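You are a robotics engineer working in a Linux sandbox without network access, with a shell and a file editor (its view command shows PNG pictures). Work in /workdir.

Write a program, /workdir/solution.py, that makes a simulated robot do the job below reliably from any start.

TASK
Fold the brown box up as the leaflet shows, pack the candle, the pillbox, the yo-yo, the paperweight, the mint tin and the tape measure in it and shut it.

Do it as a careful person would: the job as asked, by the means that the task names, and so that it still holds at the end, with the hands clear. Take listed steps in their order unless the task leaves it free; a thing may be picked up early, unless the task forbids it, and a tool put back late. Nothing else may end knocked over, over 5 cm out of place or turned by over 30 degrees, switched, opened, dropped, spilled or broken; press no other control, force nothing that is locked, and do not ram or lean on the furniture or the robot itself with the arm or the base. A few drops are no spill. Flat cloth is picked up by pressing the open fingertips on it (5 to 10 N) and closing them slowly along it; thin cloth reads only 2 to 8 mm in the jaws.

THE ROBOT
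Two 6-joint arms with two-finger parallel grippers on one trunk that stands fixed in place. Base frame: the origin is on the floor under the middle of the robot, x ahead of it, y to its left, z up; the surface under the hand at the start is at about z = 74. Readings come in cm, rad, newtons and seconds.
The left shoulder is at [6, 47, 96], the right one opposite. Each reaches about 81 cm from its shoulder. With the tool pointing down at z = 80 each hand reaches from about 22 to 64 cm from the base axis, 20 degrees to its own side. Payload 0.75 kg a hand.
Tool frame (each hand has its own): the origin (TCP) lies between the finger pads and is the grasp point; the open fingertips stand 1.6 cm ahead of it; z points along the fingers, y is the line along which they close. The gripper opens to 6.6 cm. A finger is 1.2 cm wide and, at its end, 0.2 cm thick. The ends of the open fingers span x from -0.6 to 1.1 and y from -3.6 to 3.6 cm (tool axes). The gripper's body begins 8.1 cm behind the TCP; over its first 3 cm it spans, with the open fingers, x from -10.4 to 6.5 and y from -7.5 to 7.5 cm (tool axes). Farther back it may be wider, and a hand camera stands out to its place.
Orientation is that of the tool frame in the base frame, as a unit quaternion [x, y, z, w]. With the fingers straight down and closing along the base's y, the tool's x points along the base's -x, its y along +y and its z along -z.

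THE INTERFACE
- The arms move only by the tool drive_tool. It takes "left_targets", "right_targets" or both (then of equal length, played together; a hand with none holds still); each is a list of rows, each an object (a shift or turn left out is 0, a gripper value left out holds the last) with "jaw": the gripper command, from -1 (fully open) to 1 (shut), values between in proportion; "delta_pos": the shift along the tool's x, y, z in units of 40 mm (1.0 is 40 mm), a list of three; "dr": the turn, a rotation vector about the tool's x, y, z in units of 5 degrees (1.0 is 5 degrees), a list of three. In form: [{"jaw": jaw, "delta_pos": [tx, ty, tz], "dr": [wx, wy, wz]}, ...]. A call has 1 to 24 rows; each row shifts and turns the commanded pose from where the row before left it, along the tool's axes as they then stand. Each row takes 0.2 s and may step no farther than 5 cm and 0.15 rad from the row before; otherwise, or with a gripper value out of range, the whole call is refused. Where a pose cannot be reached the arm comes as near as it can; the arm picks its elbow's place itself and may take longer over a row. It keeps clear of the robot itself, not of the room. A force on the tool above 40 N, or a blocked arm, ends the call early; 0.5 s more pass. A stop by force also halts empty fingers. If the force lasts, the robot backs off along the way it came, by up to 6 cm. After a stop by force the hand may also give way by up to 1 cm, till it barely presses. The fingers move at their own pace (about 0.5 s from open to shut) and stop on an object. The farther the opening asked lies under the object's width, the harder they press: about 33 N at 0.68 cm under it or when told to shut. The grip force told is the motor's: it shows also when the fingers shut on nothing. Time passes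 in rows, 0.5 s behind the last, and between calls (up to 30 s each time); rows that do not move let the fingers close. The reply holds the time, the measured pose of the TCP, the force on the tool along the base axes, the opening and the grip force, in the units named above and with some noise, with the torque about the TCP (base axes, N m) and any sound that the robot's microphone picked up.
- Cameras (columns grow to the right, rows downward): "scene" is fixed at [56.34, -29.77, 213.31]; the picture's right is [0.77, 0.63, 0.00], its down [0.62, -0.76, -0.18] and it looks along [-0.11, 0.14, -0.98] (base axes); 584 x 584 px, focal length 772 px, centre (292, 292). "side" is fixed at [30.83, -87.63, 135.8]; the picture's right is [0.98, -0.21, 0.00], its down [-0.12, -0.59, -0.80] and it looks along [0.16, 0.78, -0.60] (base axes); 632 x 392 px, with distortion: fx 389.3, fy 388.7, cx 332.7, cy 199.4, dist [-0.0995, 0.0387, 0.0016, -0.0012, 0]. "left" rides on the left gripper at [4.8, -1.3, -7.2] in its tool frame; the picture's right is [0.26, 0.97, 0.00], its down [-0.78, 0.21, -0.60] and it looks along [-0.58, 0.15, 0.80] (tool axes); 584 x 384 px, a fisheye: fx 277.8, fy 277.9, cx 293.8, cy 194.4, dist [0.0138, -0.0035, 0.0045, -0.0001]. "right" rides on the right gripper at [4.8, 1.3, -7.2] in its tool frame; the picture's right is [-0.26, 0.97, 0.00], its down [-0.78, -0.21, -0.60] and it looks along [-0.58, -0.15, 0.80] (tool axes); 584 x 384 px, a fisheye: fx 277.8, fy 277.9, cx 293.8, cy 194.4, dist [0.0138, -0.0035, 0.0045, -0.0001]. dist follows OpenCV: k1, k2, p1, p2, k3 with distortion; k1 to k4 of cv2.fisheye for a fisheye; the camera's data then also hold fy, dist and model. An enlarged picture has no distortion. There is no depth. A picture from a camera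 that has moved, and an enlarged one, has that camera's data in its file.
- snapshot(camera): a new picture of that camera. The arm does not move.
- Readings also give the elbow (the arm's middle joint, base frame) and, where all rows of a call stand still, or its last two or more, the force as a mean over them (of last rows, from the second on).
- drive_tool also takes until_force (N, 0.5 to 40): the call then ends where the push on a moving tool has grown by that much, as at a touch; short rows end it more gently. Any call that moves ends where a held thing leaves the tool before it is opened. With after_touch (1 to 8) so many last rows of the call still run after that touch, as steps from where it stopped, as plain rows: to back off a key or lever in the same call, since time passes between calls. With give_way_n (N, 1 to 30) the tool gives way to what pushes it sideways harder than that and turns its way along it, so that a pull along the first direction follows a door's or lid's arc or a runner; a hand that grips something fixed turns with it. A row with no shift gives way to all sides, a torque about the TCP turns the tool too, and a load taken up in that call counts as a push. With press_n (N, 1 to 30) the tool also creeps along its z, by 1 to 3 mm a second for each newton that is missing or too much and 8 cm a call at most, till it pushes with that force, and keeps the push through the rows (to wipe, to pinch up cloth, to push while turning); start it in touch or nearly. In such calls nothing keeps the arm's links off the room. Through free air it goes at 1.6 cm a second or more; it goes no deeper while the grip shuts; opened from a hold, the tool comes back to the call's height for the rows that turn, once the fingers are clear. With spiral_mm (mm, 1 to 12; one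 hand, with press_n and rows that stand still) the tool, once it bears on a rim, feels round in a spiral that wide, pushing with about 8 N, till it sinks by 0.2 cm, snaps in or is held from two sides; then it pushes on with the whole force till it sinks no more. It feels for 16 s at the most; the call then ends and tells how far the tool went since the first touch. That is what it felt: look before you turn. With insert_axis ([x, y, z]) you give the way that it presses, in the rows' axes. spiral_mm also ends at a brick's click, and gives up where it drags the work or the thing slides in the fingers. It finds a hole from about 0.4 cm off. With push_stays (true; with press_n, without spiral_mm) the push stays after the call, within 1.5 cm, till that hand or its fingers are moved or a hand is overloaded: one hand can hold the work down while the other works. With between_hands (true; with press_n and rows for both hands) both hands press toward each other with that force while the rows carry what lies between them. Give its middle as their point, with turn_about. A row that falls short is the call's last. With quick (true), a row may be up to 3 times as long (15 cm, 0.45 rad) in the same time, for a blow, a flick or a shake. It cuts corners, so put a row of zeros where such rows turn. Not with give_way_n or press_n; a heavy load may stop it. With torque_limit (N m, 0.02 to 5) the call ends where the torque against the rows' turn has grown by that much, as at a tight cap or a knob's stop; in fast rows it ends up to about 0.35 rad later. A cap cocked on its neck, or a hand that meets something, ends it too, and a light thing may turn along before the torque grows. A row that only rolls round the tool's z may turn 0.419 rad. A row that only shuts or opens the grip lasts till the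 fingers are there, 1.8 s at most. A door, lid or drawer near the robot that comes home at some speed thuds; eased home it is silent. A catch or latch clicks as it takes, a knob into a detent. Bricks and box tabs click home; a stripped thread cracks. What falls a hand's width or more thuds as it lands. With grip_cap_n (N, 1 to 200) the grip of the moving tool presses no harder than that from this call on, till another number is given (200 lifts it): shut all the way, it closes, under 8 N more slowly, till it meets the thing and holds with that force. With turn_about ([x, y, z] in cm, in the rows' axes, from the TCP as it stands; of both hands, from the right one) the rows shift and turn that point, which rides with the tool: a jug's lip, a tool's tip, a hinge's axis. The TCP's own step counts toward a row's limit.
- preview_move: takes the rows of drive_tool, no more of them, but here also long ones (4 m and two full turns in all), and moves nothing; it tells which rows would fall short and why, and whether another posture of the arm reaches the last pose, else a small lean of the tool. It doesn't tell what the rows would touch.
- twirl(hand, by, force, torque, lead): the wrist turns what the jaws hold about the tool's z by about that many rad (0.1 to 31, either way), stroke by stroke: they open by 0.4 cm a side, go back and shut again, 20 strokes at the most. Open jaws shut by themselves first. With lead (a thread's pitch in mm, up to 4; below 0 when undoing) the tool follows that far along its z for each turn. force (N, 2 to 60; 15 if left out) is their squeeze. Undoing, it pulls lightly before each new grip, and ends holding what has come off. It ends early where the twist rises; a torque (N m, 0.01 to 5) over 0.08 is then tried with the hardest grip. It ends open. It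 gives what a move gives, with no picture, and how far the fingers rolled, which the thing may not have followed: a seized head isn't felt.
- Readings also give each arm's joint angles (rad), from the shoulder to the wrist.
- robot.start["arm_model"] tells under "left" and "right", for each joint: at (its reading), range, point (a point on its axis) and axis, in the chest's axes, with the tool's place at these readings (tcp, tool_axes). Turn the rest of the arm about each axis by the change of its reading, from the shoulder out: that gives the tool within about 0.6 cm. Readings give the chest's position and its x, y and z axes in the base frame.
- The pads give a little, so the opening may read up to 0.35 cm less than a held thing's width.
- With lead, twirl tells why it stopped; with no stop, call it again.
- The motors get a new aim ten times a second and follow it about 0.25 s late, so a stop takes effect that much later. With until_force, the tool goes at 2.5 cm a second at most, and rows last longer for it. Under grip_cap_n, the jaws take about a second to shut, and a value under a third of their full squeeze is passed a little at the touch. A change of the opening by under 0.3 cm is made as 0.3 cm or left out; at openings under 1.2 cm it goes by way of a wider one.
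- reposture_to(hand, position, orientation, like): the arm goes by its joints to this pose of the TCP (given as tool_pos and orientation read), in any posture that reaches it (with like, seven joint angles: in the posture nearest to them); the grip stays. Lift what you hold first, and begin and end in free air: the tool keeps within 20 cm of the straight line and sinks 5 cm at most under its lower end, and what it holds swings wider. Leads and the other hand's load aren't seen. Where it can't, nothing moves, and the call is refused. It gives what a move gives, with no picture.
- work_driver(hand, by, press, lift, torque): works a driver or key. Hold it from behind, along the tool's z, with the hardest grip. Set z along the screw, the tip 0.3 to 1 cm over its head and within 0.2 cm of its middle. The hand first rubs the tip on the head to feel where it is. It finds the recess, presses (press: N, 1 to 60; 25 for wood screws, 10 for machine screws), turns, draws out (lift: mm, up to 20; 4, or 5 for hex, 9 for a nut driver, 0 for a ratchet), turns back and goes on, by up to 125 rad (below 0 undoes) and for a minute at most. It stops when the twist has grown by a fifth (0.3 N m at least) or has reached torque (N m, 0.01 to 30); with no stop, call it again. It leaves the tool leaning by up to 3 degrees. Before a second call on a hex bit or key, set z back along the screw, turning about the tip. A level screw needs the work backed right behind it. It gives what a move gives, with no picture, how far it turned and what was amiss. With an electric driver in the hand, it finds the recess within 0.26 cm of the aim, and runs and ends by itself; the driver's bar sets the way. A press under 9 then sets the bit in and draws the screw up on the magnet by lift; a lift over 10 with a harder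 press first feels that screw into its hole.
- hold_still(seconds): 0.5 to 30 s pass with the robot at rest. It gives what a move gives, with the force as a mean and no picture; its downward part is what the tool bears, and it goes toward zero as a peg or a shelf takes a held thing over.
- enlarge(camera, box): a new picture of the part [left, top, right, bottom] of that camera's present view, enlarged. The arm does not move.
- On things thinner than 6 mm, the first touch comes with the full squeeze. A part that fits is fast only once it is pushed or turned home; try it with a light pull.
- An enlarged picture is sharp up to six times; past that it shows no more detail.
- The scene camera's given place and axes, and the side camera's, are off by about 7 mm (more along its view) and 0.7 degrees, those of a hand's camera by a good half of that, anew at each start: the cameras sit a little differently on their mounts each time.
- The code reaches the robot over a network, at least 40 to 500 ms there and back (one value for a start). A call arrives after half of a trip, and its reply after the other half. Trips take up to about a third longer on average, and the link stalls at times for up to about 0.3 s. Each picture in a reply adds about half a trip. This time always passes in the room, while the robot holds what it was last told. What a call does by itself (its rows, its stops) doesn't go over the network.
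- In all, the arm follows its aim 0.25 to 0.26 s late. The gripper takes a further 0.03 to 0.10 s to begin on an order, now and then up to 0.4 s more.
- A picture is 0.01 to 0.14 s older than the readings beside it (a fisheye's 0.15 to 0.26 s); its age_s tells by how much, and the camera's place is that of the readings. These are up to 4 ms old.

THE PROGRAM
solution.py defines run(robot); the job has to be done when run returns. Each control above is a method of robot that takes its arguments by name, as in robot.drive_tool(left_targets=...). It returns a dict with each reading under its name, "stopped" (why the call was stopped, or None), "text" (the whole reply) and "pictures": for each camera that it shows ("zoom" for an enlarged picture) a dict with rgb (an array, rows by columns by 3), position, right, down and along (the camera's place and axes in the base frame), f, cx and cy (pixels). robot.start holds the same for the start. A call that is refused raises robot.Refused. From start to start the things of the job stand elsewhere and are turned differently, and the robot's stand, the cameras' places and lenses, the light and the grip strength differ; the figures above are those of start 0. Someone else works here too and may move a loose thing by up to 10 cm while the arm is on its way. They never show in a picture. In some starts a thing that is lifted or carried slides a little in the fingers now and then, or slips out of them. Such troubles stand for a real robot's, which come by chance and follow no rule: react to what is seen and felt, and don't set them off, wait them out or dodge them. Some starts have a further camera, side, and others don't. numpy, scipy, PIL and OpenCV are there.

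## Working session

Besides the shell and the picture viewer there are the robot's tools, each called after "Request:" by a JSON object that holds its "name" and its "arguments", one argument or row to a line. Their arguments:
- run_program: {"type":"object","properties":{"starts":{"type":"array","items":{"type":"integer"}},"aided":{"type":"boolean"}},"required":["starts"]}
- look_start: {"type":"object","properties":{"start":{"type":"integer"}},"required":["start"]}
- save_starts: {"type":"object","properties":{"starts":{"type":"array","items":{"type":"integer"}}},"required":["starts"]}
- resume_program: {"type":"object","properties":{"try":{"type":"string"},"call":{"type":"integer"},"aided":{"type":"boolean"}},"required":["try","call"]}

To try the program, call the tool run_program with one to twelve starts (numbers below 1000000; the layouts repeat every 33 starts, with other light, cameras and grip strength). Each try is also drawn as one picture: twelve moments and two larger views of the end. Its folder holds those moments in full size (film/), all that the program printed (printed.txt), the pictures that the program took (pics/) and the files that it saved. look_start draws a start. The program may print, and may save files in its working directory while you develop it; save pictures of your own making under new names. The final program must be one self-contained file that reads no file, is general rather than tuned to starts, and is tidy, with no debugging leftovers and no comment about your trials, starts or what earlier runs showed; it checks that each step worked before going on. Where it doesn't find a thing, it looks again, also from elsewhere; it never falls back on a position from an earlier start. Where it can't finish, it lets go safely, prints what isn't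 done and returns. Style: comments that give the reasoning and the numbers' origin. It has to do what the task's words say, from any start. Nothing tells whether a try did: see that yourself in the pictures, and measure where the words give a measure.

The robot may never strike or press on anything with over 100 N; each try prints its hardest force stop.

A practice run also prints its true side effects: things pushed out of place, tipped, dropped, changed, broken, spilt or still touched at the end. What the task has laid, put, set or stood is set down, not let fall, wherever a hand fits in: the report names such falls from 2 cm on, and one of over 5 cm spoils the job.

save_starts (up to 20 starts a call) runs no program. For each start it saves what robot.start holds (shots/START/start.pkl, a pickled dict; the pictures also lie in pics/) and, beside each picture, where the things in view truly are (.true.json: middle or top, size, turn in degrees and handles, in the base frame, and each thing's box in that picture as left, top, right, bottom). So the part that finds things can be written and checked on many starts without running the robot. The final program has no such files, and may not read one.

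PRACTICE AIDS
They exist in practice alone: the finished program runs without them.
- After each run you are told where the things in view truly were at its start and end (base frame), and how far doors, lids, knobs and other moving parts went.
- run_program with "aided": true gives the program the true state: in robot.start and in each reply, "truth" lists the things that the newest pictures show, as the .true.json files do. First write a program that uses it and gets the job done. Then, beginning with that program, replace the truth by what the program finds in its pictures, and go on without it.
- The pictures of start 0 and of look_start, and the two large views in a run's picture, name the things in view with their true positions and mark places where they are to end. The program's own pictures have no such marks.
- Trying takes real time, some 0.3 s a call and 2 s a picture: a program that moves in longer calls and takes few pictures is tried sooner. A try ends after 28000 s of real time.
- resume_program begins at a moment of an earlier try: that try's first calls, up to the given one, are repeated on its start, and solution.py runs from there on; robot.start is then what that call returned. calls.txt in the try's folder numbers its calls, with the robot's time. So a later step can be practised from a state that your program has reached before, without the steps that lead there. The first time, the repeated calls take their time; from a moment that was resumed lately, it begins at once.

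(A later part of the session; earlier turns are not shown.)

```bash
cd /workdir; cat w/ed.py w/load.py w/dev.py; cat w/t37.py | head -30; ls runs | tail -30
```

```text
def sub(path,a,b):
    path='/workdir/'+path; s=open(path).read(); assert s.count(a)==1,(path,a,s.count(a)); open(path,'w').write(s.replace(a,b))
def cut(path,a,b,new):
    path='/workdir/'+path; s=open(path).read(); assert s.count(a)==1,(a,s.count(a)); i=s.index(a); j=s.index(b,i) if b else len(s); open(path,'w').write(s[:i]+new+s[j:])
import pickle,json,glob,sys,time,os
for f in sorted(glob.glob('/workdir/s/*.py')): exec(compile(open(f).read(),f,'exec'))
sys.path.insert(0,'/workdir/w'); from mont import mont
np.set_printoptions(precision=2,suppress=True,linewidth=200)
def bodies_of(r): return np.concatenate([body_of(h,vec(*r[h+'_joint angles'])[[0,1,3,4,5,6]],r[h+'_width']) for h in('right','left')])
def start(s):
    st=pickle.load(open(f'/workdir/shots/{s}/start.pkl','rb'))
    T={t['name']:t for f in glob.glob(f'/workdir/shots/{s}/pics/*.true.json') for t in json.load(open(f))['things']}
    return st,T
def draw(cam,box,scale=1):
    im=cv2.resize(np.ascontiguousarray(cam.image[...,::-1]).astype(np.uint8),None,fx=scale,fy=scale); L=Lines(cam,box)
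    for u,p,s in zip(L.pixels,L.polarity,L.support(1)):
        cv2.circle(im,tuple(int(k) for k in((u+.5)*scale-.5)*16),10,((0,255,0) if p else(255,255,0)) if s>.45 else ((0,0,255) if p else(255,0,255)),-1,shift=4)
    return im
def rec(f):
    d=pickle.load(open(f,'rb')); k=d['cam']; d['c']=Camera(k['raw'],k['bodies']).placed(k['p'],k['R']); d['b']=Box(*d['box']); k=d.get('slant'); d['s']=k and Camera(k['raw'],k['bodies']).placed(k['p'],k['R']); return d


# =============================================================== DEV
import pickle, builtins, traceback, time, os
np.set_printoptions(precision=2, suppress=True, linewidth=200)
_log = open('out.txt', 'w')
def print(*a): builtins.print(*a, file=_log, flush=True)
def tname(h): return 'brown box ' + h.replace('far', 'left').replace('near', 'right').replace('wing', 'lid wing').replace('tuck', 'lid flap')
def short(h): return {'front wall': 'F', 'wall top': 'T', 'inner wall': 'I', 'back wall': 'B', 'lid': 'L', 'tuck': 'K'}.get(h) or ''.join(w[0] for w in h.split())
_call = Rig.call
def call(self, control, **k):
    r = _call(self, control, **k); self.n = getattr(self, 'n', 0) + 1
    if 'truth' in r:
        self.newest = {x['name'] for x in r['truth']}; self.truth = {**getattr(self, 'truth', {}), **{x['name']: x for x in r['truth']}}
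    if control == 'drive_tool' and r.get('stopped'): print('   STOP', self.n, r['stopped'][11:70]); builtins.print('STOP', r['stopped'], file=_trace)
    if 'out of reach' in r['text']: print('   ', self.n, [l[:200] for l in r['text'].split('\n') if 'out of reach' in l])
    for l in re.findall(r'heard:.*', r['text']): print('   ', self.n, l[:80])
    return r
Rig.call = call
_trace = open('trace.txt', 'w'); JOB = []
def extra(arm, b, goal):
    T = getattr(arm.rig, 'truth', None); st = getattr(JOB[0], 'step', None)
    if not T or 'brown box' not in T: return []
    h = st.hinges[-1] if st and st.hinges else 'lid'
    return ['r', (np.degrees(rotation_vector(arm.pose().R @ goal.R.T)) @ b.R).round(1), 'box', b.local(vec(*T['brown box']['centre']))[:2].round(1), T['brown box'].get('tilt'), T.get(tname(h), {}).get('now')]
_send = Arm.send
def send(self, rows, quick):
    goal = self.goal
    try: return _send(self, rows, quick)
    finally:
        b = JOB[0].box; builtins.print(self.rig.n, f'{self.rig.reply["time_s"]:.0f}', self.hand[0], len(rows), 'Q' * quick, b.local(goal.tips), 'e', (self.pose().tips - goal.tips) @ b.R, 'F', vec(*self.read('ft_force')).round(), f'p{np.linalg.norm(self.push):.0f} w{self.opening:.1f}/{self.read("width")} f{self.read("finger_force")}',
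            *extra(self, b, goal), 'way', self.way.round().astype(int), 't', self.trim.round(1), file=_trace, flush=True)
Arm.send = send
_pic = Rig.picture
def picture(self, camera, room, part=None):
    c = _pic(self, camera, room, part); c.raw = dict(next(iter(self.reply['pictures'].values()))); c.name = camera; return c
Rig.picture = picture
def keep(c): return dict(raw=c.raw, p=c.p, R=c.R, bodies=c.bodies, name=c.name)
def plain(b): return (b.origin, b.yaw, dict(b.angles))
ARM = ('zero', 'mount', 'way', 'trim', 'aimed', 'push', 'opening', 'cap', 'cap_sent', 'in_step')
class Dev(Job):
    def __init__(self, robot):
        JOB.append(self); self.k = 0; self.tb = None; self.data = None
        if not RESUME:
            super().__init__(robot); self.whole.raw = robot.start['pictures']['scene']; self.whole.name = 'scene'; self.rig.n = 0
            self.rig.truth = {x['name']: x for x in robot.start.get('truth', [])}; return
        s = pickle.load(open('/workdir/runs/' + RESUME, 'rb')); robot.start['pictures'] = {'scene': s['whole']['raw']}
        super().__init__(robot); cam = lambda d: Camera(d['raw'], d['bodies']).placed(d['p'], d['R'])
        self.whole = cam(s['whole']); self.whole.raw = s['whole']['raw']; self.whole.name = 'scene'
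        self.box, self.blank = Box(*s['box']), Box(*s['blank']); self.tb = s['tb']; self.saved = s['overviews']
        self.overviews = [cam(d) for d in s['overviews']]; self.map_room()
        names = [k.name for k in self.steps]; self.steps = self.steps[[k[:7] if s['step'][:7] == 'packing' or FROM else k for k in names].index(FROM[:7] or (s['step'][:7] if s['step'][:7] == 'packing' else s['step'])):]
        self.rig.n, self.rig.truth, self.rig.clicks = s['n'], s['truth'], s['clicks']
        for h, a in self.arms.items():
            a.__dict__.update(s[h][0]); a.sent, a.goal = Pose(*s[h][1]), Pose(*s[h][2])
    def mark(self, step):
        s = dict(whole=keep(self.whole), box=plain(self.box), blank=plain(self.blank), tb=self.tb, step=step.name, n=self.rig.n, truth=self.rig.truth, clicks=self.rig.clicks,
                 overviews=self.saved if RESUME else [keep(c) for c in self.overviews])
        for h, a in self.arms.items(): s[h] = ({k: getattr(a, k) for k in ARM}, tuple(a.sent), tuple(a.goal))
        pickle.dump(s, open(f'state_{self.rig.n}.pkl', 'wb'))
    def true_box(self):
        T = self.rig.truth; t = T['brown box']; b = Box((*t['centre'][:2], TABLE), t['yaw'] % 360 - 180, {h: T.get(tname(h), {}).get('now', 0) for h in HINGES})
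        if tname('lid') in T:
            p = b.local(vec(*T[tname('lid')]['pivot'])); a = np.degrees(np.arctan2(p[2] - .15, -8.65 - p[1])); b.angles['back wall'] = a if a > 4 else 0
        return b
    def store(self, kind, c, **more):
        self.k += 1
        pickle.dump(dict(kind=kind, cam=keep(c), box=plain(self.box), truth=self.rig.truth, newest=getattr(self.rig, 'newest', None), n=self.rig.n, tb=self.tb, **more), open(f'd{self.k:03d}_{kind}.pkl', 'wb'))
    def scene(self, points=None):
        self.last = super().scene(points); return self.last
    def hand_view(self, arm):
        r = super().hand_view(arm); self.slant = r[0]; return r
    def look(self, hinges=(), earlier=None):
        before = plain(self.box)
        try: super().look(hinges, earlier)
        finally: self.store('look', self.last, before=before, hinges=hinges, slant=keep(self.slant))
        A = self.box.angles; t = self.true_box() if self.rig.truth else None
        fr = lambda h: t and tname('lid' if h == 'back wall' else h) in self.rig.newest
        off = lambda h: fr(h) and abs(t.angles[h] - A[h]) > 3
        print(f'  look {self.rig.n} t{self.rig.reply["time_s"]:.0f}', self.box.origin[:2].round(1), round(self.box.yaw), *(['err', np.r_[self.box.origin[:2] - t.origin[:2], self.box.yaw - t.yaw].round(1)] if t and VERBOSE else []),
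              ' '.join(f'{short(h)}{A[h]:.0f}' + (f'/{t.angles[h]:.0f}' if fr(h) else '') for h in HINGES if h in hinges or abs(A[h] - before[2][h]) > 3 or off(h)))
    def box_has_moved(self):
        b = self.box; m = super().box_has_moved()
        if m: print('   glance', self.rig.n, (self.box.origin - b.origin)[:2], self.box.yaw - b.yaw); self.store('glance', self.last)
        return m
    def find_things(self):
        self.mark(self.step); F = super().find_things(); self.store('things', self.last); T = self.rig.truth
        print('  things', ' '.join(f'{k.name[:4]}' + ('?' if k.name not in F else (str(self.box.local(F[k.name].foot)[:2].round(1)) if self.box.holds(F[k.name].foot) or VERBOSE > 1 else '') + (f' e{e:.1f}' if (e := np.linalg.norm(F[k.name].foot[:2] - T[k.name]['centre'][:2]) if k.name in T else 0) > .6 else '')) for k in KINDS))
        return F
    def note(self, text):
        if text == 'none': return
        if text[:4] == 'lift': return print(text[4:])
        if not self.rig.truth: return
        c = self.rig.picture('scene', None, self.whole.frame_round(self.box.point(vec(0, 3, 5) + np.array([[-12, -10, 0], [12, 10, 0], [-12, 10, 0], [12, -10, 0]])))); t = self.true_box()
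        print('    ', text, ' '.join(f'{short(h)}{t.angles[h]:.0f}' for h in HINGES if tname(h) in self.rig.newest or h == 'back wall'), self.box.local(t.origin)[:2].round(1), 'tilt', self.rig.truth['brown box'].get('tilt'),
              'err', (self.right.pose().p - self.right.goal.p).round(1), self.box.local(self.left.pose().tips).round(1))
    def calibrate(self, arm):
        super().calibrate(arm); print('cal', arm.hand, len(self.sightings), np.degrees(arm.zero), arm.mount[:3], 't', self.rig.reply['time_s'])
    def prepare(self):
        if not RESUME: super().prepare()
        self.begun = True
    def way(self, need):
        w = super().way(need); e = place_of(self.room, self.box).ease(need.hand, need.ways[w])[0]
        if e < .4 or w != next(iter(need.ways)): print('   way', need.hand[0], w, round(e, 1))
        return w
    def work_through(self, step, later):
        self.mark(step); print('STEP', self.rig.n, step.name)
        if UNTIL and step.name.startswith(UNTIL): raise SystemExit
        self.snags = 0; self.step = step
        if RESUME and FROM[:8] == 'packing+' and isinstance(step, Pack): step.set_in = {k.name for k in KINDS[:int(FROM[8:] or 6)]}
        super().work_through(step, later)
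    def attempt(self, work, hinges=()):
        def w():
            try: work()
            except Snag:
                self.snags = getattr(self, 'snags', 0) + 1
                if self.snags > (6 if isinstance(getattr(self, 'step', 0), Pack) else 2) and VERBOSE == 2: print(traceback.format_exc()[-500:]); raise SystemExit
                raise
        super().attempt(w, hinges)
_carry = Carry.run
def carry_run(self, job, place): print('  carry to', place.origin[:2], place.yaw); _carry(self, job, place)
Carry.run = carry_run
_take = Pack.take
def take(self, job, thing, move):
    R = move.pick.R; print('  move', job.rig.n, thing.kind.name, move.hand, thing.foot[:2].round(1), '->', move.put.tips[:2].round(1), 'pitch', round(np.degrees(np.arccos(min(-R[2, 2], 1)))), 'packs' * move.packs)
    try: m = _take(self, job, thing, move)
    finally: job.store('hand', job.slant, thing=(thing.kind.name, thing.foot, thing.heading))
    print('     seen', (m.pick.p - move.pick.p)[:2], 'w', job.arms[move.hand].read('width')); return m
Pack.take = take
_slide = Pack.slide
def slide(job, a, b): print('  slide', job.rig.n, job.box.local(a.tips).round(1), job.box.local(b.tips).round(1)); _slide(job, a, b)
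Pack.slide = staticmethod(slide)
def run(robot):
    try: Dev(robot).run()
    except SystemExit: pass
    except Exception: print(traceback.format_exc()[-900:])
def front_note(job, text, save=False):
    c = job.rig.picture('scene', None, job.whole.frame_round(job.box.point(np.array([[-10, 7, 2], [10, 10, 5.]])), 2)); T = job.rig.truth
    print('    ', text, ' '.join(f'{short(h)}{T[tname(h)]["now"]:.0f}' for h in HINGES if tname(h) in job.rig.newest), 'w', job.left.read('width'), job.left.read('finger_force'), 'tips', job.box.local(job.left.pose().tips), 'box', job.box.local(vec(*T['brown box']['centre'])))
_through = RollFront.through
def through(self, job, rows, pitch, push, x=-2.0):
    _through(self, job, rows, pitch, push, x)
    if VERBOSE > 2 and job.rig.truth and rows: front_note(job, f'thru {rows[-1][0]:.1f},{rows[-1][1]:.1f}')
RollFront.through = through
_grip = Arm.grip
def grip(self, opening, cap=200):
    w = _grip(self, opening, cap)
    if VERBOSE > 2 and self.hand == 'left' and self.rig.truth and isinstance(getattr(JOB[0], 'step', 0), RollFront): front_note(JOB[0], 'grip')
    return w
Arm.grip = grip
import pickle,glob,numpy as np
D=[x for f in glob.glob('/tmp/f08*.pkl') for x in pickle.load(open(f,'rb'))]
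for w,th in ((.4,.4),(.55,.4),(.7,.4),(.55,.5),(.7,.5),(.7,.6)):
    R,U,E=[],[],[]
    for name,n,t,A,P in D:
        sc=P[:,0]-.4*P[:,1]+w*(P[:,2]-th*P[:,3]); m=sc[-1]-sc[:-1].max()
        (R if t[0]>85 else U).append(round(m))
        if t[0]<85: E.append(A[sc[:-1].argmax()]-t)
    E=np.array(E); print(w,th,'rolled',sorted(R)[:8],'not',sorted(U)[-3:],'wall err',np.sort(E[:,0]).round()[[0,1,2,len(E)//2,-2,-1]],'bend err',np.sort(E[:,1]).round()[[0,1,len(E)//2,-2,-1]])
093_start24
094_start24
095_start24
097_start24
098_start101
098_start103
098_start107
098_start109
098_start112
098_start115
098_start116
098_start120
098_start123
098_start130
098_start32
098_start99
100_start36
101_start130
102_start131
102_start133
102_start137
102_start138
102_start139
102_start141
102_start143
102_start144
102_start146
102_start147
102_start150
102_start151
```

```bash
cd /workdir; sed -n 1,400p s/g_steps.py
```

```text
# ------------------------------------------------------------------------------------------- folding steps
# All poses here are in the box frame. A step tells what room it needs, works, and is judged by the next look.

class Step:
    name = ""
    hinges = ()     # creases that the step may change a lot, in the order in which to look for them
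    tries = 4

    def done(self, job):
        raise NotImplementedError

    def will_do(self, job):
        """Whether the job can go on although the tries are used up."""
        return False

    def needs(self, box):
        raise NotImplementedError

    def run(self, job):
        raise NotImplementedError


def blend(keys, count):
    """`count` + 1 rows spread evenly through a table of key rows."""
    places = np.linspace(0, len(keys) - 1, count + 1)
    return np.array([np.interp(places, range(len(keys)), column) for column in np.transpose(keys)]).T


def tipped(degrees):
    """Fingers pointing down and by this much toward the box's front."""
    return vec(0, sin(degrees), -cos(degrees))


class Pin:
    """A hand that holds the box down by pressing on a spot of it."""

    def __init__(self, hand, spot, pitches, opening):
        # The fingers close across the box, which turns the hand's bulky side away from the other hand.
        self.need = Need(hand, {k: [hand_at(spot, tipped(k), SIDE[hand] * X, opening)] for k in pitches})

    def press(self, job, glance=False):
        arm, pose = job.arms[self.need.hand], self.need.ways[job.way(self.need)][0]
        job.hover(arm, pose, glance=glance)
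        arm.line(job.world(pose), step=1.5)
        arm.bear(23)


class Flap(NamedTuple):
    hinge: np.ndarray
    out: np.ndarray
    length: float
    sign: int


FLAPS = {"far side": Flap(PANELS["far side"].hinge, X, 4.55, -1),
         "near side": Flap(PANELS["near side"].hinge, -X, 4.55, 1),
         "far wing": Flap(PANELS["far wing"].hinge, X, 3.79, -1),
         "near wing": Flap(PANELS["near wing"].hinge, -X, 3.79, 1),
         "tuck": Flap(PANELS["tuck"].hinge, -Y, 3.74, -1),
         "wall top": Flap(vec(0, 13.5, CARD / 2), Y, 4.62, 1)}      # its two creases act as one


def bend_of(box):
    return box.angles["wall top"] + box.angles["inner wall"]


def resting(bent):
    """The angle to which a crease springs back after it was bent so far."""
    return max(0.55 * bent - 4.6, 0)


class Fold(Step):
    """Fold a flap with one hand: the inner fingertip holds the card down, the outer finger folds."""
    tries = 18
    ROLL = 48           # the hand rolls outward no farther, or its finger rail meets the table
    PAD_LEAN = 6        # a finger's inner face falls back from its tip by this angle

    def __init__(self, hinge, wanted, least, bend_to):
        """The flap is to rest at `wanted` degrees, for which it is bent to `bend_to`."""
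        self.name, self.hinges, self.flap = f"folding the {hinge}", (hinge,), FLAPS[hinge]
        self.wanted, self.least, self.bend_to = wanted, least, bend_to
        self.felt = 0.0         # where the flap rests, going by how far the jaws carried it
        self.deeper = 0.02      # by how much the outer fingertip is pressed in farther than the inner one
        # A firm grip keeps the edge on the outer fingertip as the crease breaks. On the front strip it would
        # drag the inner fingertip over the first of the two creases.
        self.firmly = 11 if hinge == "wall top" else 14.5
        self.lifts = 0          # how many were made in a row
        flap, signs = self.flap, (self.flap.sign, -self.flap.sign)
        self.lifting = Need("right", {
            (sign, lean, top): [self.pose(0.8, k, flap.length + 0.8, sign, lean) for k in (-6, top / 2, top)]
            for lean in (0, 10, -10) for top in (45, 40) for sign in signs})
        self.pinching = Need("right", {(sign, lean): [self.pose(*k, sign, lean) for k in (
            (1.5, 0, WIDE), (1.5, 24, 5.5), (1.5, self.ROLL, 5), (3.9, 0, WIDE), (3.9, self.ROLL, 1))]
            for sign in signs for lean in (0, 10, -10, 18, -18)})

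    def angle(self, box):
        """Pictures tell small angles only to about 10 degrees; there the feel decides, unless they belie it.

        Lifts that slipped may have raised the flap all the same, so with each of them the pictures count more."""
        seen = bend_of(box) if self.hinges == ("wall top",) else box.angles[self.hinges[0]]
        doubt = (seen, 9, 4, 0)[min(self.lifts, 3)]
        return seen if seen >= 30 else max(self.felt * (self.felt < 40), seen - doubt, 0)

    def done(self, job):
        return self.angle(job.box) >= self.wanted

    def will_do(self, job):
        return self.angle(job.box) >= self.least

    def lies_flat(self, box):
        return self.angle(box) < 9      # the edge is then too low for a pad to get under it

    def needs(self, box):
        return [self.lifting, self.pinching] if self.lies_flat(box) else [self.pinching]

    def run(self, job):
        start = self.angle(job.box)
        self.lifts, self.felt = (self.lifts + 1) * self.lies_flat(job.box), 0.0
        if self.lifts:
            self.lift(job, job.right)
        else:
            self.pinch(job, job.right, min(start, 100))

    def pose(self, inset, roll, width, sign, lean, opening=None, rise=0.0):
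        """The inner fingertip stands `inset` inside the crease."""
        tip = self.flap.hinge - self.flap.out * inset + UP * CARD / 2
        # A fingertip that rolls or leans stands on its edge or corner, a little higher.
        raised = tip + UP * (rise + 0.15 * sin(roll) + 0.6 * abs(sin(lean)))
        return straddle(raised, self.flap.out, roll, width, sign, opening).pitched(lean * sign, tip)

    def lift(self, job, arm):
        """Pinch the flat flap between its cut edge and a fingertip inside its crease, and roll it up."""
        sign, lean, top = job.way(self.lifting)
        width = min(self.flap.length + 2.1, WIDE)
        # Both tips have to bear: the inner one to hold by friction, the outer one to get all of the 3 mm edge.
        step_down = CARD - 0.03 + self.deeper
        roll = -np.degrees(step_down / width)

        def pose(roll, gap=width, opening=None, rise=0.0):
            inset = (width + gap) / 2 - self.flap.length - 0.45     # the outer tip starts 0.45 cm off the edge
            return job.world(self.pose(inset, roll, gap, sign, lean, opening, rise + max(-sin(roll) * gap - CARD, 0)))

        job.hover(arm, job.box.own(pose(roll, opening=width)))
        arm.line(pose(roll, rise=0.6))
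        arm.settle()
        arm.push = -5 * UP
        arm.line(pose(roll), step=0.4)
        arm.bear(27)
        for _ in range(2):
            roll -= np.degrees(step_down / width + sign * arm.pose().R[2, 1])
            arm.follow([pose(roll)] * 2)
        # While both tips share the push, a harder grip would drag the inner one over the card.
        held = arm.grip(0, cap=11)
        if self.hinges == ("wall top",) and held < self.flap.length + 0.4:
            self.deeper -= 0.03     # the inner wall's crease must not break first; the other would then stay flat
            raise Snag("the inner fingertip slid over the crease")
        # The crease resists most just before it breaks, and more so if hurried, so the first rows are short.
        for goal, rows in ((4, 3), (14, 4), (22, 2), (30, 2), (top, 3)):
            arm.ease_off()
            arm.follow(pose(k, held) for k in np.linspace(roll, goal, rows + 1)[1:])
            roll, arm.cap = goal, self.firmly
            if arm.read("width") < min(held, self.flap.length + 0.5) - 0.5 - roll / 60:
                break
            self.felt = resting(1.3 * (roll + 3))       # the flap is a shorter lever than the pinch, and turns more
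        if self.felt < 5 and self.hinges != ("wall top",):
            self.deeper, self.firmly = min(self.deeper + 0.02, 0.04), min(self.firmly + 1.5, 19)
        arm.unload(rise=0.5)
        arm.cap = 200
        arm.follow(job.world(self.pose(0, k, gap, sign, lean, gap, 0.6))
                   for k, gap in blend([(roll, arm.read("width")), (min(roll, 10), WIDE)], 4)[1:])

    def pinch_plan(self, inset, start):
        """Rows of flap angle, hand roll and opening that keep the flap's edge on one spot of the outer pad."""
        def outer_face(angle):      # root, direction and edge, seen from the inner fingertip
            way = vec(cos(angle), sin(angle))
            root = vec(inset + way[1] * CARD / 2, -(way[0] + 1) * CARD / 2)
            return root, way, root + self.flap.length * way

        spot, roll, rows = min(outer_face(start)[2][1], 2.2), 0.0, []
        for angle in np.linspace(start, self.bend_to, int(max(self.bend_to - start, 0) / 5) + 2):
            edge = outer_face(min(angle, 125))[2]
            follows = np.arctan2(edge[1], edge[0]) - np.arcsin(min(spot / np.linalg.norm(edge), 0.99))
            roll = min(self.ROLL, max(roll, np.degrees(follows)))
            hand = np.array([(cos(roll), sin(roll)), (-sin(roll), cos(roll))])
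            root, way, edge = (hand @ k for k in outer_face(angle))
            width = edge[0] - max(edge[1], 0) * np.tan(np.radians(self.PAD_LEAN))
            if root[1] < 0 < way[1] - 1e-3:     # past upright it is the fingertip that bears on the face
                width = max(width * (edge[1] > 0), root[0] - way[0] * root[1] / way[1])
            # With the flap nearly in line with the pinch, closing would only crush it.
            if rows and (width < 0.5 or (roll == self.ROLL and angle - roll < 42 and angle < 95)):
                break
            rows.append((angle, roll, width))
        return np.array(rows)

    def pinch(self, job, arm, start):
        """Stand the inner fingertip inside the crease and close the outer finger over the raised flap."""
        sign, lean = job.way(self.pinching)
        if start >= self.wanted - 4:
            self.wanted -= 2        # a crease that comes this near may have given all it can
        inset = min(3.9, WIDE - 0.5 - self.flap.length * cos(start) - sin(start) * CARD / 2)
        plan = self.pinch_plan(inset, start)
        _, roll, width = plan[0]

        def pose(roll, width, opening, rise=0.0):
            return self.pose(inset, roll, width, sign, lean, opening, rise)

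        job.hover(arm, pose(roll, WIDE, WIDE))
        arm.line(job.world(pose(roll, WIDE, WIDE, 0.5)))
        arm.settle(0.12, 2)
        arm.push = -5 * UP
        arm.line(job.world(pose(roll, WIDE, WIDE)))
        arm.bear(22)
        arm.cap = 10
        arm.follow(job.world(pose(roll, *k)) for k in blend([(WIDE, WIDE), (width, width - 0.8)], 3)[1:])
        stalled = 0.4 + np.clip(arm.read("width") - width, 0, 0.5)      # the jaws may be off the plan from the start
        for first in range(1, len(plan), 5):
            # The jaws are asked for less than the plan so that they press; the flap holds them back by `lag`.
            part, lag = plan[first:first + 5], np.clip(arm.read("width") - arm.opening, 0, 0.8)
            asked = np.maximum(part[:, 2] - np.where(part[:, 0] < 100, 0.8, 0.3), 0)
            arm.cap = 10 if part[0, 0] < 100 else 20
            arm.ease_off()
            arm.follow(job.world(pose(roll, min(k + lag, width), k)) for (_, roll, width), k in zip(part, asked))
            angle, roll, width = part[-1]
            if arm.read("width") > width + stalled:
                break
            if arm.read("finger_force") > 3:
                self.felt = resting(angle)
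        arm.unload(rise=0.4)
        arm.cap = 200
        arm.follow(job.world(pose(roll, gap, gap, 0.4))
                   for roll, gap in blend([(roll, arm.read("width")), (15, WIDE)], 8)[1:])


class Ear(Step):
    """Turn an ear in: one fingertip stands on the floor and the other swings the ear round it.

    The outer finger leans away at first so that it pushes low; a push at the top would fold the side over."""
    # Heading of the outer finger, roll, opening, share of the lean.
    SWING = blend([(-54, 6, 6.6, 1), (-38, 6, 6.6, 1), (-20, 5, 6.3, 1), (0, 4, 5.3, 0.75), (18, 4, 3.9, 0.33),
                   (33, 4, 2.5, 0), (40, 4, 1.0, 0)], 24)

    def __init__(self, end, place):
        self.name, self.hinges = f"turning the {end} {place} ear in", (f"{end} side", f"{end} {place} ear")
        self.along, self.inward = (Y if place == "front" else -Y), -ENDS[end] * X
        self.tip = self.along * 5.8 - self.inward * (HALF_WIDTH - 2.2) + UP * CARD
        self.ways = {(first, lean, sign): [self.pose(row, lean, sign) for row in self.SWING[first::4]]
                     for lean in (24, 20) for first in (0, 4) for sign in (1, -1)}

    def pose(self, row, lean, sign, width=None):
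        heading, roll, planned, share = row
        tip, width = self.tip + UP * 0.5 * sin(lean * share), width or planned
        pose = straddle(tip, self.along * cos(heading) + self.inward * sin(heading), roll, width, sign, width)
        return pose.pitched(-lean * share * sign * self.inward[0] * self.along[1], tip)

    def done(self, job):
        return job.box.angles[self.hinges[1]] >= 55

    def will_do(self, job):
        return job.box.angles[self.hinges[1]] >= 42

    def needs(self, box):
        """Where room is short the first rows are left out, unless the ear is seen to stand outward."""
        outward = box.angles[self.hinges[1]] < -12
        return [Need("right", {way: poses for way, poses in self.ways.items() if not (outward and way[0])})]

    def run(self, job):
        arm, (first, *way) = job.right, job.way(*self.needs(job.box))
        start, aside = self.pose(self.SWING[first], *way), 0.3 * self.along - 1.1 * self.inward
        job.hover(arm, start.shifted(aside))
        arm.line(job.world(start.shifted(aside + 0.6 * UP)))
        arm.line(job.world(start.shifted(0.5 * UP)), step=0.6)
        arm.settle(0.15, 2)
        arm.push = -5 * UP
        arm.line(job.world(start))
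        arm.bear(21)
        arm.cap = 8
        for last in range(first + 4, len(self.SWING), 4):
            arm.ease_off()
            arm.follow(job.world(self.pose(row, *way)) for row in self.SWING[last - 3:last + 1])
            if arm.read("width") > self.SWING[last, 2] + 0.5:
                break
        arm.follow(job.world(self.pose(self.SWING[last - k], *way, min(WIDE, self.SWING[last, 2] + k)))
                   for k in range(1, 5))
        arm.cap = 200


FRONT_HINGE = PANELS["front wall"].hinge


class RaiseFront(Step):
    """The left finger gets under the bent-up inner wall and swings the whole strip up; the right pins the floor.

    It pushes 7.8 cm from the hinge, since a shorter lever bends the wall's top crease instead."""
    name, hinges = "raising the front wall", ("front wall",)

    def __init__(self):
        self.pin = Pin("right", vec(4, -2, CARD), (20,), 4)
        self.need = Need("left", {(roll, pitch): [self.pose(*k, pitch) for k in [(11.4, 2.5, -40), (10, 0.5, -40)]
                                                  + self.stroke(roll)[4::2] + self.retreat(roll)]
                                  for pitch in (0, -8, 8) for roll in (-12, -26, -40)})

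    @staticmethod
    def stroke(roll):
        """Fingertip from the hinge (y, z) and the hand's roll, which ends as given."""
        return [(8.2, 0.5, -40), (7.9, 1.6, -40)] + [(7.8 * cos(k), 7.8 * sin(k), end) for k, end
                                                     in np.linspace((22, -40), (106, roll), 7)]

    @staticmethod
    def retreat(roll):
        return [(3, 7.8, min(roll, -25)), (6, 7.5, min(roll, -25)), (8, 12, -20)]

    @staticmethod
    def pose(y, z, roll, pitch):
        tip = FRONT_HINGE + vec(0, y, z)
        return straddle_outer(tip, Y, roll, 5.5, 1, 5.5).pitched(pitch, tip)

    def done(self, job):
        wall = job.box.angles["front wall"]
        return wall >= 24 and wall + bend_of(job.box) / 2 >= 40     # pictures confuse the wall's rise with the bend

    def needs(self, box):
        return [self.pin.need, self.need]

    def run(self, job):
        arm, (roll, pitch) = job.left, job.way(self.need)
        end = max(job.box.front_profile()[0][2, 0], 7.5) + 0.7

        def through(*rows, step):
            arm.line(*(job.world(self.pose(*row, pitch)) for row in rows), step=step)

        self.pin.press(job, glance=True)
        job.hover(arm, self.pose(end + 1.5, 2.5, -40, pitch), glance=False)
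        through((end + 1.5, 2.5, -40), (end, 0.5, -40), step=2.5)
        arm.settle()
        through(*self.stroke(roll), step=0.7)
        through(*self.retreat(roll), step=2.5)


class RollFront(Step):
    """The left hand tips the inner wall over and squeezes the roll shut, then presses its tabs into the slots.

    The right holds a side wall upright: its ear then stops the front wall at 90 degrees, as the roll needs."""
    name, hinges = "rolling the inner wall into its slots", ("front wall",)
    # Inner fingertip from the hinge (y, z) and opening.
    OVER = [(3.5, 6.7, 4), (1.5, 7.3, 4), (-0.5, 7.4, 4)]
    DOWN = [(-2, 7.1, 4.3), (-3.1, 6.1, 4.8), (-3.5, 4.8, 5.2), (-3.5, 3.4, 5.2)]
    IN = [(-3.1, 2.4, 4.4), (-2.9, 2.2, 3.4)]
    # The tabs scrape over the floor, so the squeeze has to act low, yet with the fingertips off the floor.
    LOW = [(-2.5, 1.8, 2.8), (-2.4, 1.1, 2.8), (-2.4, 0.6, 2.8)]
    SQUEEZE = [(-2.4 + 0.2 * k, 0.6, 2.7 - 0.3 * k) for k in range(1, 9)]
    THICK = ROLL_TOP + CARD

    def __init__(self):
        self.holding = Need("right", {0: [self.hold(90), self.hold(90).shifted(5 * UP)]})
        keys = [(7, 6.3, 4), self.OVER[-1], self.DOWN[-1], self.LOW[-1], self.SQUEEZE[-1]]
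        self.need = Need("left", {pitch: [self.pose(*k, pitch) for k in keys] for pitch in (0, -6, 6, -12, 12)})
        self.gathering = Need("left", {pitch: poses + [self.gatherer(k, -36, WIDE, pitch) for k in (15, 95)]
                                       for pitch, poses in self.need.ways.items()})
        self.pressing = Need("left", {(k, sign): [hand_at(vec(0, HALF_DEPTH - 0.5, RIM), tipped(-k), sign * X, 5)]
                                      for k in (0, 10) for sign in (-1, 1)})
        self.presses = 0

    @staticmethod
    def hold(angle):
        return hand_at(PANELS["near side"].hinge - 5 * Y + 1.8 * vec(-cos(angle), 0, sin(angle)), -UP, X)

    def pose(self, y, z, opening, pitch, x=-2.0):
        tip = FRONT_HINGE + vec(x, y, z + 0.5 * abs(sin(pitch)))
        return straddle(tip, Y, 0, max(opening, self.THICK), 1, opening).pitched(pitch, tip)

    @staticmethod
    def gatherer(wall, roll, opening, pitch):
        """The outer fingertip reaches 1 cm under the front wall's top corner, with the wall at this angle."""
        wall, pad = max(wall, 15), max(wall, 90 + roll)
        tip = FRONT_HINGE + (WALL + 0.1) * vec(0, cos(wall), sin(wall)) - vec(2, cos(pad) - 0.3, sin(pad) - 0.1)
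        return straddle_outer(tip, Y, roll, opening, 1, opening).pitched(pitch, tip)

    @staticmethod
    def hangs_over(box):
        """Whether the strip has sprung back from an earlier try."""
        return bend_of(box) >= 65

    def done(self, job):
        return job.box.has(ROLLED) and job.rig.clicks >= 2

    def will_do(self, job):
        return job.box.has(ROLLED)

    def needs(self, box):
        if box.has(ROLLED):
            return [self.need]
        return [self.holding, self.gathering if self.hangs_over(box) else self.need]

    def run(self, job):
        arm, pitch, x = job.left, job.way(self.needs(job.box)[-1]), -2.0
        if job.box.has(ROLLED):
            # A tab that stayed out is worked on from right above it.
            self.presses += 1
```

```bash
cd /workdir; sed -n 400,775p s/g_steps.py
```

```text
            self.presses += 1
            x = 4.0 * (-1) ** self.presses
            job.hover(arm, self.pose(*self.LOW[0], pitch, x))
            arm.line(job.world(self.pose(*self.LOW[0], pitch, x)))
        else:
            job.rig.clicks = 0
            self.roll(job, pitch)
        if self.squeeze(job, pitch, x) and job.rig.clicks < 2:
            self.seat(job, x * (self.presses > 0))

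    def through(self, job, rows, pitch, push, x=-2.0):
        job.left.push = job.box.R @ vec(*push)
        job.left.line(*(job.world(self.pose(*row, pitch, x)) for row in rows), step=0.6)

    def roll(self, job, pitch):
        holder, arm = job.right, job.left
        side = self.hold(job.box.angles["near side"]).opened(3.5)
        job.hover(holder, side)
        holder.line(job.world(side))
        holder.settle(0.15, 2)
        holder.grip(0)
        holder.line(job.world(self.hold(90)), step=1)
        holder.settle(0.15, 2)
        holder.push = -4 * UP
        holder.stay()
        if self.hangs_over(job.box):
            self.gather(job, pitch)
        else:
            y, z = job.box.front_profile()[0][2]
            start = self.pose(y + 1.6, z - 1.2, 4, pitch)
            job.hover(arm, start, rise=4, glance=False)
            arm.line(job.world(start))
            arm.settle(0.2, 2)
            self.through(job, self.OVER, pitch, (0, -1.5, 0))
            self.fold_down(job, self.DOWN[:2], pitch, (0, -1, -3))
            self.fold_down(job, self.DOWN[2:], pitch)
        # The jaws may start late. They get a move of their own, since a fingertip that goes low with them
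        # still open passes the inner wall's edge, which then sticks on the pad.
        self.fold_down(job, self.IN, pitch)
        self.fold_down(job, self.LOW[:1], pitch)
        holder.unload()
        holder.grip(4)

    def gather(self, job, pitch):
        """Swing up a strip that hangs over the box with the outer finger, and roll the inner one onto it."""
        start = min(job.box.angles["front wall"], 60) - 12
        poses = [self.gatherer(k, -36, WIDE, pitch) for k in np.linspace(start, 95, 8)]
        job.hover(job.left, poses[0].shifted(1.5 * Y), glance=False)
        job.left.line(job.world(poses[0].shifted(1.5 * Y)))
        job.left.settle(0.2, 2)
        job.left.push = job.box.R @ vec(0, -3, 0)
        job.left.line(*map(job.world, poses), step=0.6)
        job.left.line(*(job.world(self.gatherer(95, roll, opening, pitch))
                        for roll, opening in ((-36, 4.4), (-20, 3.8), (0, 3.6))), step=0.6)

    def fold_down(self, job, rows, pitch, push=(0, 0, -3)):
        self.through(job, rows, pitch, push)
        if job.left.pose().p[2] > job.left.goal.p[2] + 1.1:
            self.leave(job, pitch)
            raise Snag("the inner wall does not go down")

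    def squeeze(self, job, pitch, x):
        """Returns whether the roll closed."""
        arm = job.left
        self.through(job, self.LOW, pitch, (0, 0, -3), x)
        for force in (8, 14):
            if arm.pose().p[2] > arm.goal.p[2] + 0.4:
                self.through(job, self.LOW[-1:], pitch, (0, 0, -force), x)
        self.through(job, self.SQUEEZE, pitch, (0, 0, 0), x)
        upright, closed = arm.goal, False
        for _ in range(5):
            # Rocking the hand lifts the inner wall off the floor a little, which frees the tabs.
            arm.line(upright.turned(turn(job.box.R @ X, -12), upright.tips), upright, step=0.8)
            closed = 2 * CARD < arm.grip(0) < self.THICK + 0.03
            if closed:
                # The squeeze has drawn the box to the hand.
                drawn = job.box.local(arm.pose().tips)[1] - (HALF_DEPTH - ROLL_TOP / 2)
                job.box = job.box.folded(ROLLED).moved(job.box.point(drawn * Y), job.box.yaw)
                break
        self.leave(job, pitch, x)
        return closed

    def leave(self, job, pitch, x=-2.0):
        """Open wide enough for the whole strip, which would wedge between the pads if it sprang back."""
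        if not job.right.is_up():       # the holding hand goes first; the opened hands would meet
            job.right.unload()
            job.right.grip(4)
            job.right.line(*(job.right.goal.shifted(job.box.R @ k) for k in (vec(0, -1, 5), vec(0, -6, 9))))
        height = max(job.box.local(job.left.pose().tips)[2], 1.0)
        job.left.push = np.zeros(3)
        job.left.line(*(eased(job.left.hand, job.world(self.pose(y, z, opening, pitch, x)), spare=-0.25)
                        for y, z, opening in ((-2.6, height, 4), (-5, height + 0.5, WIDE), (-4, 9, WIDE))), step=1.2)

    def seat(self, job, x):
        """Press on the roll with the fingertips' broad side across it."""
        arm, on_top = job.left, self.pressing.ways[job.way(self.pressing)][0].shifted(x * X)
        on_top = on_top.shifted(-0.28 * on_top.R[:, 0])     # the middle of a fingertip lies off the tool's axis
        job.hover(arm, on_top, rise=3, glance=False)
        arm.line(job.world(on_top.shifted(1.2 * UP)))
        arm.settle(0.12, 2)
        arm.line(job.world(on_top), step=0.5)
        for force in (18, 24, 30):
            arm.bear(force)
            if job.rig.clicks >= 2:
                break


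class BackEars(Step):
    """Squeeze the back ears flat against the sides so that they rest square; half-way in they jam the back wall."""
    name, hinges = "squaring the back ears", ("far back ear", "near back ear")

    def __init__(self):
        self.pin = Pin("left", vec(0, 3, CARD), (-15, -22, -5), 3)
        self.need = Need("right", {0: [self.pose(end, 2.6, y, 4.5) for end in ENDS for y in (-12, -6.4)]})

    @staticmethod
    def pose(end, inside, y, width):
        """The inner fingertip stands `inside` the side wall's crease."""
        return hand_at(vec(ENDS[end] * (HALF_WIDTH - inside + width / 2), y, 1.8), tipped(20), X, width)

    @staticmethod
    def open_ends(box, wanted):
        return [end for end in ENDS if box.angles[f"{end} back ear"] < wanted]

    def done(self, job):
        return not self.open_ends(job.box, 82)

    def will_do(self, job):
        return not self.open_ends(job.box, 72)

    def needs(self, box):
        return [self.pin.need, self.need]

    def run(self, job):
        arm, squeeze = job.right, blend([(2.6, -7, 4.5), (0.2, -6.4, 0.4)], 6)
        self.pin.press(job, glance=True)
        for end in self.open_ends(job.box, 82):
            job.hover(arm, self.pose(end, 2.6, -12, 4.5), glance=False)
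            arm.line(job.world(self.pose(end, 2.6, -12, 4.5)))
            arm.settle(0.15, 2)
            arm.line(job.world(self.pose(end, *squeeze[0])), step=1)
            arm.cap = 15
            arm.follow(job.world(self.pose(end, *row)) for row in squeeze[1:])
            arm.grip(0, cap=15)
            arm.follow([job.world(self.pose(end, *row)) for row in squeeze[::-1]]
                       + arm.straight(job.world(self.pose(end, 2.6, -10.5, 4.5)), step=0.6,
                                      start=job.world(self.pose(end, *squeeze[0]))))
            arm.cap = 200


BACK_HINGE = PANELS["back wall"].hinge


def on_lid(back, lid, along, out=0.0):
    """The point `along` from the lid's hinge and `out` from its outer face, at these angles of back wall and lid."""
    way, outward = vec(0, -cos(back + lid), sin(back + lid)), vec(0, -sin(back + lid), -cos(back + lid))
    return BACK_HINGE + BACK_WALL * vec(0, -cos(back), sin(back)) + along * way + (out + CARD / 2) * outward


def on_wing(end, back, lid=0.0, bent=0.0):
    """The hand on a lid wing that is `bent` inward. It pitches less than the lid, as the wing slides in the pads."""
    root, grip, ahead = (on_lid(back, lid, along, out) + PANELS[f"{end} wing"].hinge * X
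                         for along, out in ((9, -CARD / 2), (9, -1.7), (10, -CARD / 2)))
    return hand_at(grip, tipped(25 - 0.65 * (back + lid)), X).turned(turn(ahead - root, ENDS[end] * bent), root)


def take_wing(job, grip, cap):
    arm, before = job.right, grip.shifted(-4 * grip.R[:, 2]).opened(3)
    job.hover(arm, before, rise=3, glance=False)
    arm.line(job.world(before), job.world(grip))
    arm.settle(0.15, 2)
    arm.grip(0, cap)


def leave_wing(arm):
    arm.grip(3)
    arm.line(arm.goal.shifted(-7 * arm.goal.R[:, 2]))


class RaiseBack(Step):
    """Swing back wall and lid upright by a wing while the left hand pins the floor; they rest at 30 degrees."""
    name, hinges = "raising the back wall", ("back wall",)

    def __init__(self):
        self.pin = Pin("left", vec(0, 3, CARD), (-15, -22, -5), 3)
        self.need = Need("right", {end: [on_wing(end, k) for k in (0, 45, 93)] + [on_wing(end, 42, bent=15)]
                                   for end in ENDS})

    def done(self, job):
        return job.box.angles["back wall"] >= 22

    def needs(self, box):
        return [self.pin.need, self.need]

    def run(self, job):
        end, start = job.way(self.need), job.box.angles["back wall"]
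        self.pin.press(job, glance=True)
        take_wing(job, on_wing(end, start), 10)
        swing = [on_wing(end, k) for k in np.r_[np.linspace(start, 93, 22), np.linspace(93, 42, 12)]]
        # The pads have set the wing square; bent inward before it is let go, it rests as far in as before.
        job.right.follow(map(job.world, swing + [on_wing(end, 42, bent=k) for k in (5, 10, 15)]))
        leave_wing(job.right)
        job.box = job.box.folded({"back wall": 29})


class Shut(Step):
    """The right hand pushes the lid over while the left pins the box. Then the right backs the box, and the left
    takes the lid's front corner between its fingertips and steers the tuck in.

    The tuck has to be steered because it is left sprung: its push on the front wall is all that holds the lid."""
    name, hinges = "shutting the lid", ("back wall",)
    tries = 7
    # Back wall, lid, where the front fingertip pushes, the hand's tilt and opening. In the last row the rear
    # fingertip has come to lie against the back wall.
    SWING = np.array([(25, 0, 15, 55, 1), (60, 4, 13.5, 55, 1), (88, 10, 11, 50, 2), (89, 35, 7, 45, 4.5),
                      (89, 55, 5, 42, 5.9), (89, 66, 5, 38.5, 5.95)])
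    BACK, TUCK = 89, 110        # the tuck's edge clears the front wall by 1 cm at this angle

    def __init__(self):
        self.pin = Pin("left", vec(0, HALF_DEPTH - 0.3, RIM + 0.3), (-45,), 3)
        self.pushing = Need("right", {sign: [self.behind(self.SWING[0], sign)]
                                      + [self.pusher(*row, sign) for row in self.SWING[1:]] for sign in (1, -1)})
        self.steering = Need("left", {way: [self.presser(66, -5, 6, way, 2), self.presser(72, -5, 6, way),
                                            self.nest(72, 45, way), self.nest(81, self.TUCK, way),
                                            self.presser(92, -12, 5, way)]
                                      for way in ((1, 0), (-1, 0), (1, -4), (-1, -4))})
        self.jammed = False

    @staticmethod
    def pusher(back, lid, along, tilt, opening, sign, off=0.0):
        return straddle(on_lid(back, lid, along, off), -Y, -tilt, opening, sign, opening)

    def behind(self, row, sign):
        return self.pusher(*row, sign, 1.5).shifted(-6 * Y)

    def presser(self, lid, roll, opening, way, off=0.0):
        """A way is the hand's sign and its place along the lid's front edge."""
        return straddle(on_lid(self.BACK, lid, LID - 2, off) + way[1] * X, Y, roll, opening, way[0], opening)

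    def nest(self, lid, tuck, way):
        """One fingertip on the lid and the other on the tuck, 2.3 cm from its crease."""
        u, n = 2.3 * vec(cos(tuck), -sin(tuck)) + CARD / 2 * vec(sin(tuck), cos(tuck) - 1)
        _, y, z = on_lid(self.BACK, lid, LID + u, n) - on_lid(self.BACK, lid, LID - 2)
        return self.presser(lid, np.degrees(np.arctan2(z, y)), np.hypot(y, z), way)

    @staticmethod
    def slope(box):
        return box.angles["back wall"] + box.angles["lid"]

    def done(self, job):
        return self.slope(job.box) >= 175

    def will_do(self, job):
        return self.slope(job.box) >= 171

    def wing_bend(self, box):
        """Poses that bend a wing in again if a jam has pushed it out."""
        end = min(ENDS, key=lambda end: box.angles[f"{end} wing"])
        pushed_out = self.jammed and box.angles[f"{end} wing"] < 86
        return [on_wing(end, box.angles["back wall"], box.angles["lid"], k) for k in (0, 6, 12, 18)] * pushed_out

    def needs(self, box):
        bend = self.wing_bend(box)
        return [self.pin.need, Need("right", {0: bend})] if bend else [self.pin.need, self.pushing, self.steering]

    def run(self, job):
        bend, self.jammed = self.wing_bend(job.box), False
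        if bend:
            self.pin.press(job, glance=True)
            take_wing(job, bend[0], 20)
            job.right.follow(map(job.world, bend))
            leave_wing(job.right)
            return
        if self.slope(job.box) > 162:       # the tuck is in, but not right down
            way = job.way(self.steering)
            job.hover(job.left, self.presser(81, -12, 5.5, way), rise=3)
            self.press_home(job, way)
        else:
            self.swing_over(job, job.right, job.way(self.pushing))
        job.box = job.box.folded(SHUT)
        job.rig.call("hold_still", seconds=20)      # a lid that is not held springs open in this time

    def swing_over(self, job, arm, sign):
        back, lid = job.box.angles["back wall"], job.box.angles["lid"]
        if lid > 15:
            # A creased lid would bend before the back wall rose and jam its wings on the ears, so the
            # fingertips push at the corner first, and then spread over back wall and lid.
            keys = [(back, lid, 0.6, 55, 1.2), (self.BACK, lid, 0.6, 55, 1.2), (self.BACK, 35, 5, 60, 6),
                    self.SWING[-1]]
        else:
            start = [np.interp(back + lid, self.SWING[:, :2].sum(1), column) for column in self.SWING.T[2:]]
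            keys = [(back, lid, *start)] + [(b, max(k, lid), *rest) for b, k, *rest in self.SWING
                                            if b + k > back + lid]
        swing = [job.world(self.pusher(*row, sign)) for a, b in zip(keys, keys[1:])
                 for row in blend([a, b], int(abs(np.subtract(b, a)) @ (0.2, 0.2, 0, 0, 1)) + 2)[1:]]
        self.pin.press(job, glance=True)
        job.hover(arm, self.behind(keys[0], sign), rise=4, glance=False)
        behind = job.world(self.behind(keys[0], sign))
        arm.line(behind, job.world(self.pusher(*keys[0], sign, 1)))
        try:
            self.jammed = True
            arm.follow(swing)
            if (arm.goal.p - arm.pose().p) @ arm.goal.R[:, 2] > 0.8:       # friction alone leaves half of that
                raise Snag("the lid has jammed")
            arm.settle(0.1, 2)
            self.jammed = False
            self.steer(job, job.left, job.way(self.steering))
        except Snag:
            # Let go of, the lid would spring against the hand and shove the box, so it is eased open again.
            job.left.back_off()
            reached = np.argmin([np.linalg.norm(pose.p - arm.pose().p) for pose in swing])
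            arm.follow(swing[reached::-1])
            arm.line(behind)
            job.box = job.box.folded(SPRUNG)
            raise
        arm.line(arm.goal.shifted(-4 * arm.goal.R[:, 2]))

    def steer(self, job, arm, way):
        arm.unload()
        arm.line(arm.goal.shifted(job.box.R @ vec(0, 7, 5)))
        clear = self.presser(66, -5, 6, way, 2)
        arm.travel(job.world(clear.shifted(vec(0, 6, 1))), 10)
        arm.line(job.world(clear))
        arm.settle(0.15, 2)
        arm.line(job.world(self.presser(72, -5, 6, way)), step=0.6)
        start = np.clip(job.box.angles["tuck"] - 12, 30, 70)
        arm.line(job.world(self.nest(72, start, way)), step=0.6)
        arm.follow(job.world(self.nest(72, tuck, way)) for tuck in np.linspace(start, self.TUCK, 12))
        arm.settle(0.1, 2)
        # The outer finger comes to lie on the front wall at about 82 degrees; the lid goes on down as it lets go.
        arm.follow(job.world(self.nest(lid, self.TUCK, way)) for lid in (*range(73, 84), 83))
        arm.line(job.world(self.presser(86, -12, 3, way)), job.world(self.presser(86, -12, 5.5, way)), step=0.6)
        self.press_home(job, way)

    def press_home(self, job, way):
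        job.left.line(job.world(self.presser(92, -12, 5.5, way)), step=0.4)
        job.rig.call("hold_still", seconds=10)      # the creases settle in this time
        job.left.line(job.world(self.presser(91, -12, 5.5, way, 3)), step=0.6)


class Carry:
    """Take the box to another place: by a side wall that stands, or by pressing on the floor and sliding it."""

    def __init__(self, room, box):
        ways = {}
        for end, s in ENDS.items():
            angle = box.angles[f"{end} side"]
            grip = PANELS[f"{end} side"].hinge + 2.5 * vec(s * cos(angle), 0, sin(angle))
            ways.update({("grip", end, k): [hand_at(grip, -UP, k * X, 3)] for k in (-1, 1) if angle > 62})
        self.turns = bool(ways)     # a pressed blank drags on the table too much for the fingertips to turn it
        spots = () if ways else (0,) if max(box.angles[f"{end} side"] for end in ENDS) > 20 else (-5, -11, 2)
        ways.update({("press", y, k): [hand_at(vec(0, y, CARD), -UP, turn(UP, k) @ Y, 2.4)]
                     for y in spots for k in (0, 90, -90)})
        here = {way: place_of(room, box).ease("right", poses)[0] for way, poses in ways.items()}
        self.need = Need("right", {way: ways[way] for way in ways if here[way] >= min(max(here.values()), 0)})

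    def run(self, job, place):
        arm, ways = job.right, self.need.ways
        both = Places(job.room, np.array([job.box.origin, place.origin]), vec(job.box.yaw, place.yaw))
        way = max(ways, key=lambda k: min(both.ease("right", ways[k]).min(), 0.5))
        pose = ways[way][0]
        job.hover(arm, pose)
        arm.line(job.world(pose), step=1.5)
        goal = place.world(pose.opened(None))
        if self.turns:
            arm.grip(0)
            # The pads set the wall's angle. It is left leaning out a little, or a lid wing could land on its rim.
            root, outward = PANELS[f"{way[1]} side"].hinge, turn(Y, 4 * ENDS[way[1]])
            goal = place.world(pose.opened(None).shifted(X * (root - pose.tips)).turned(outward, root))
        else:
            arm.bear(19)
        job.box = place
        arm.line(goal, step=1)
        arm.settle(0.2)
        arm.unload()
        arm.grip(pose.opening)
```

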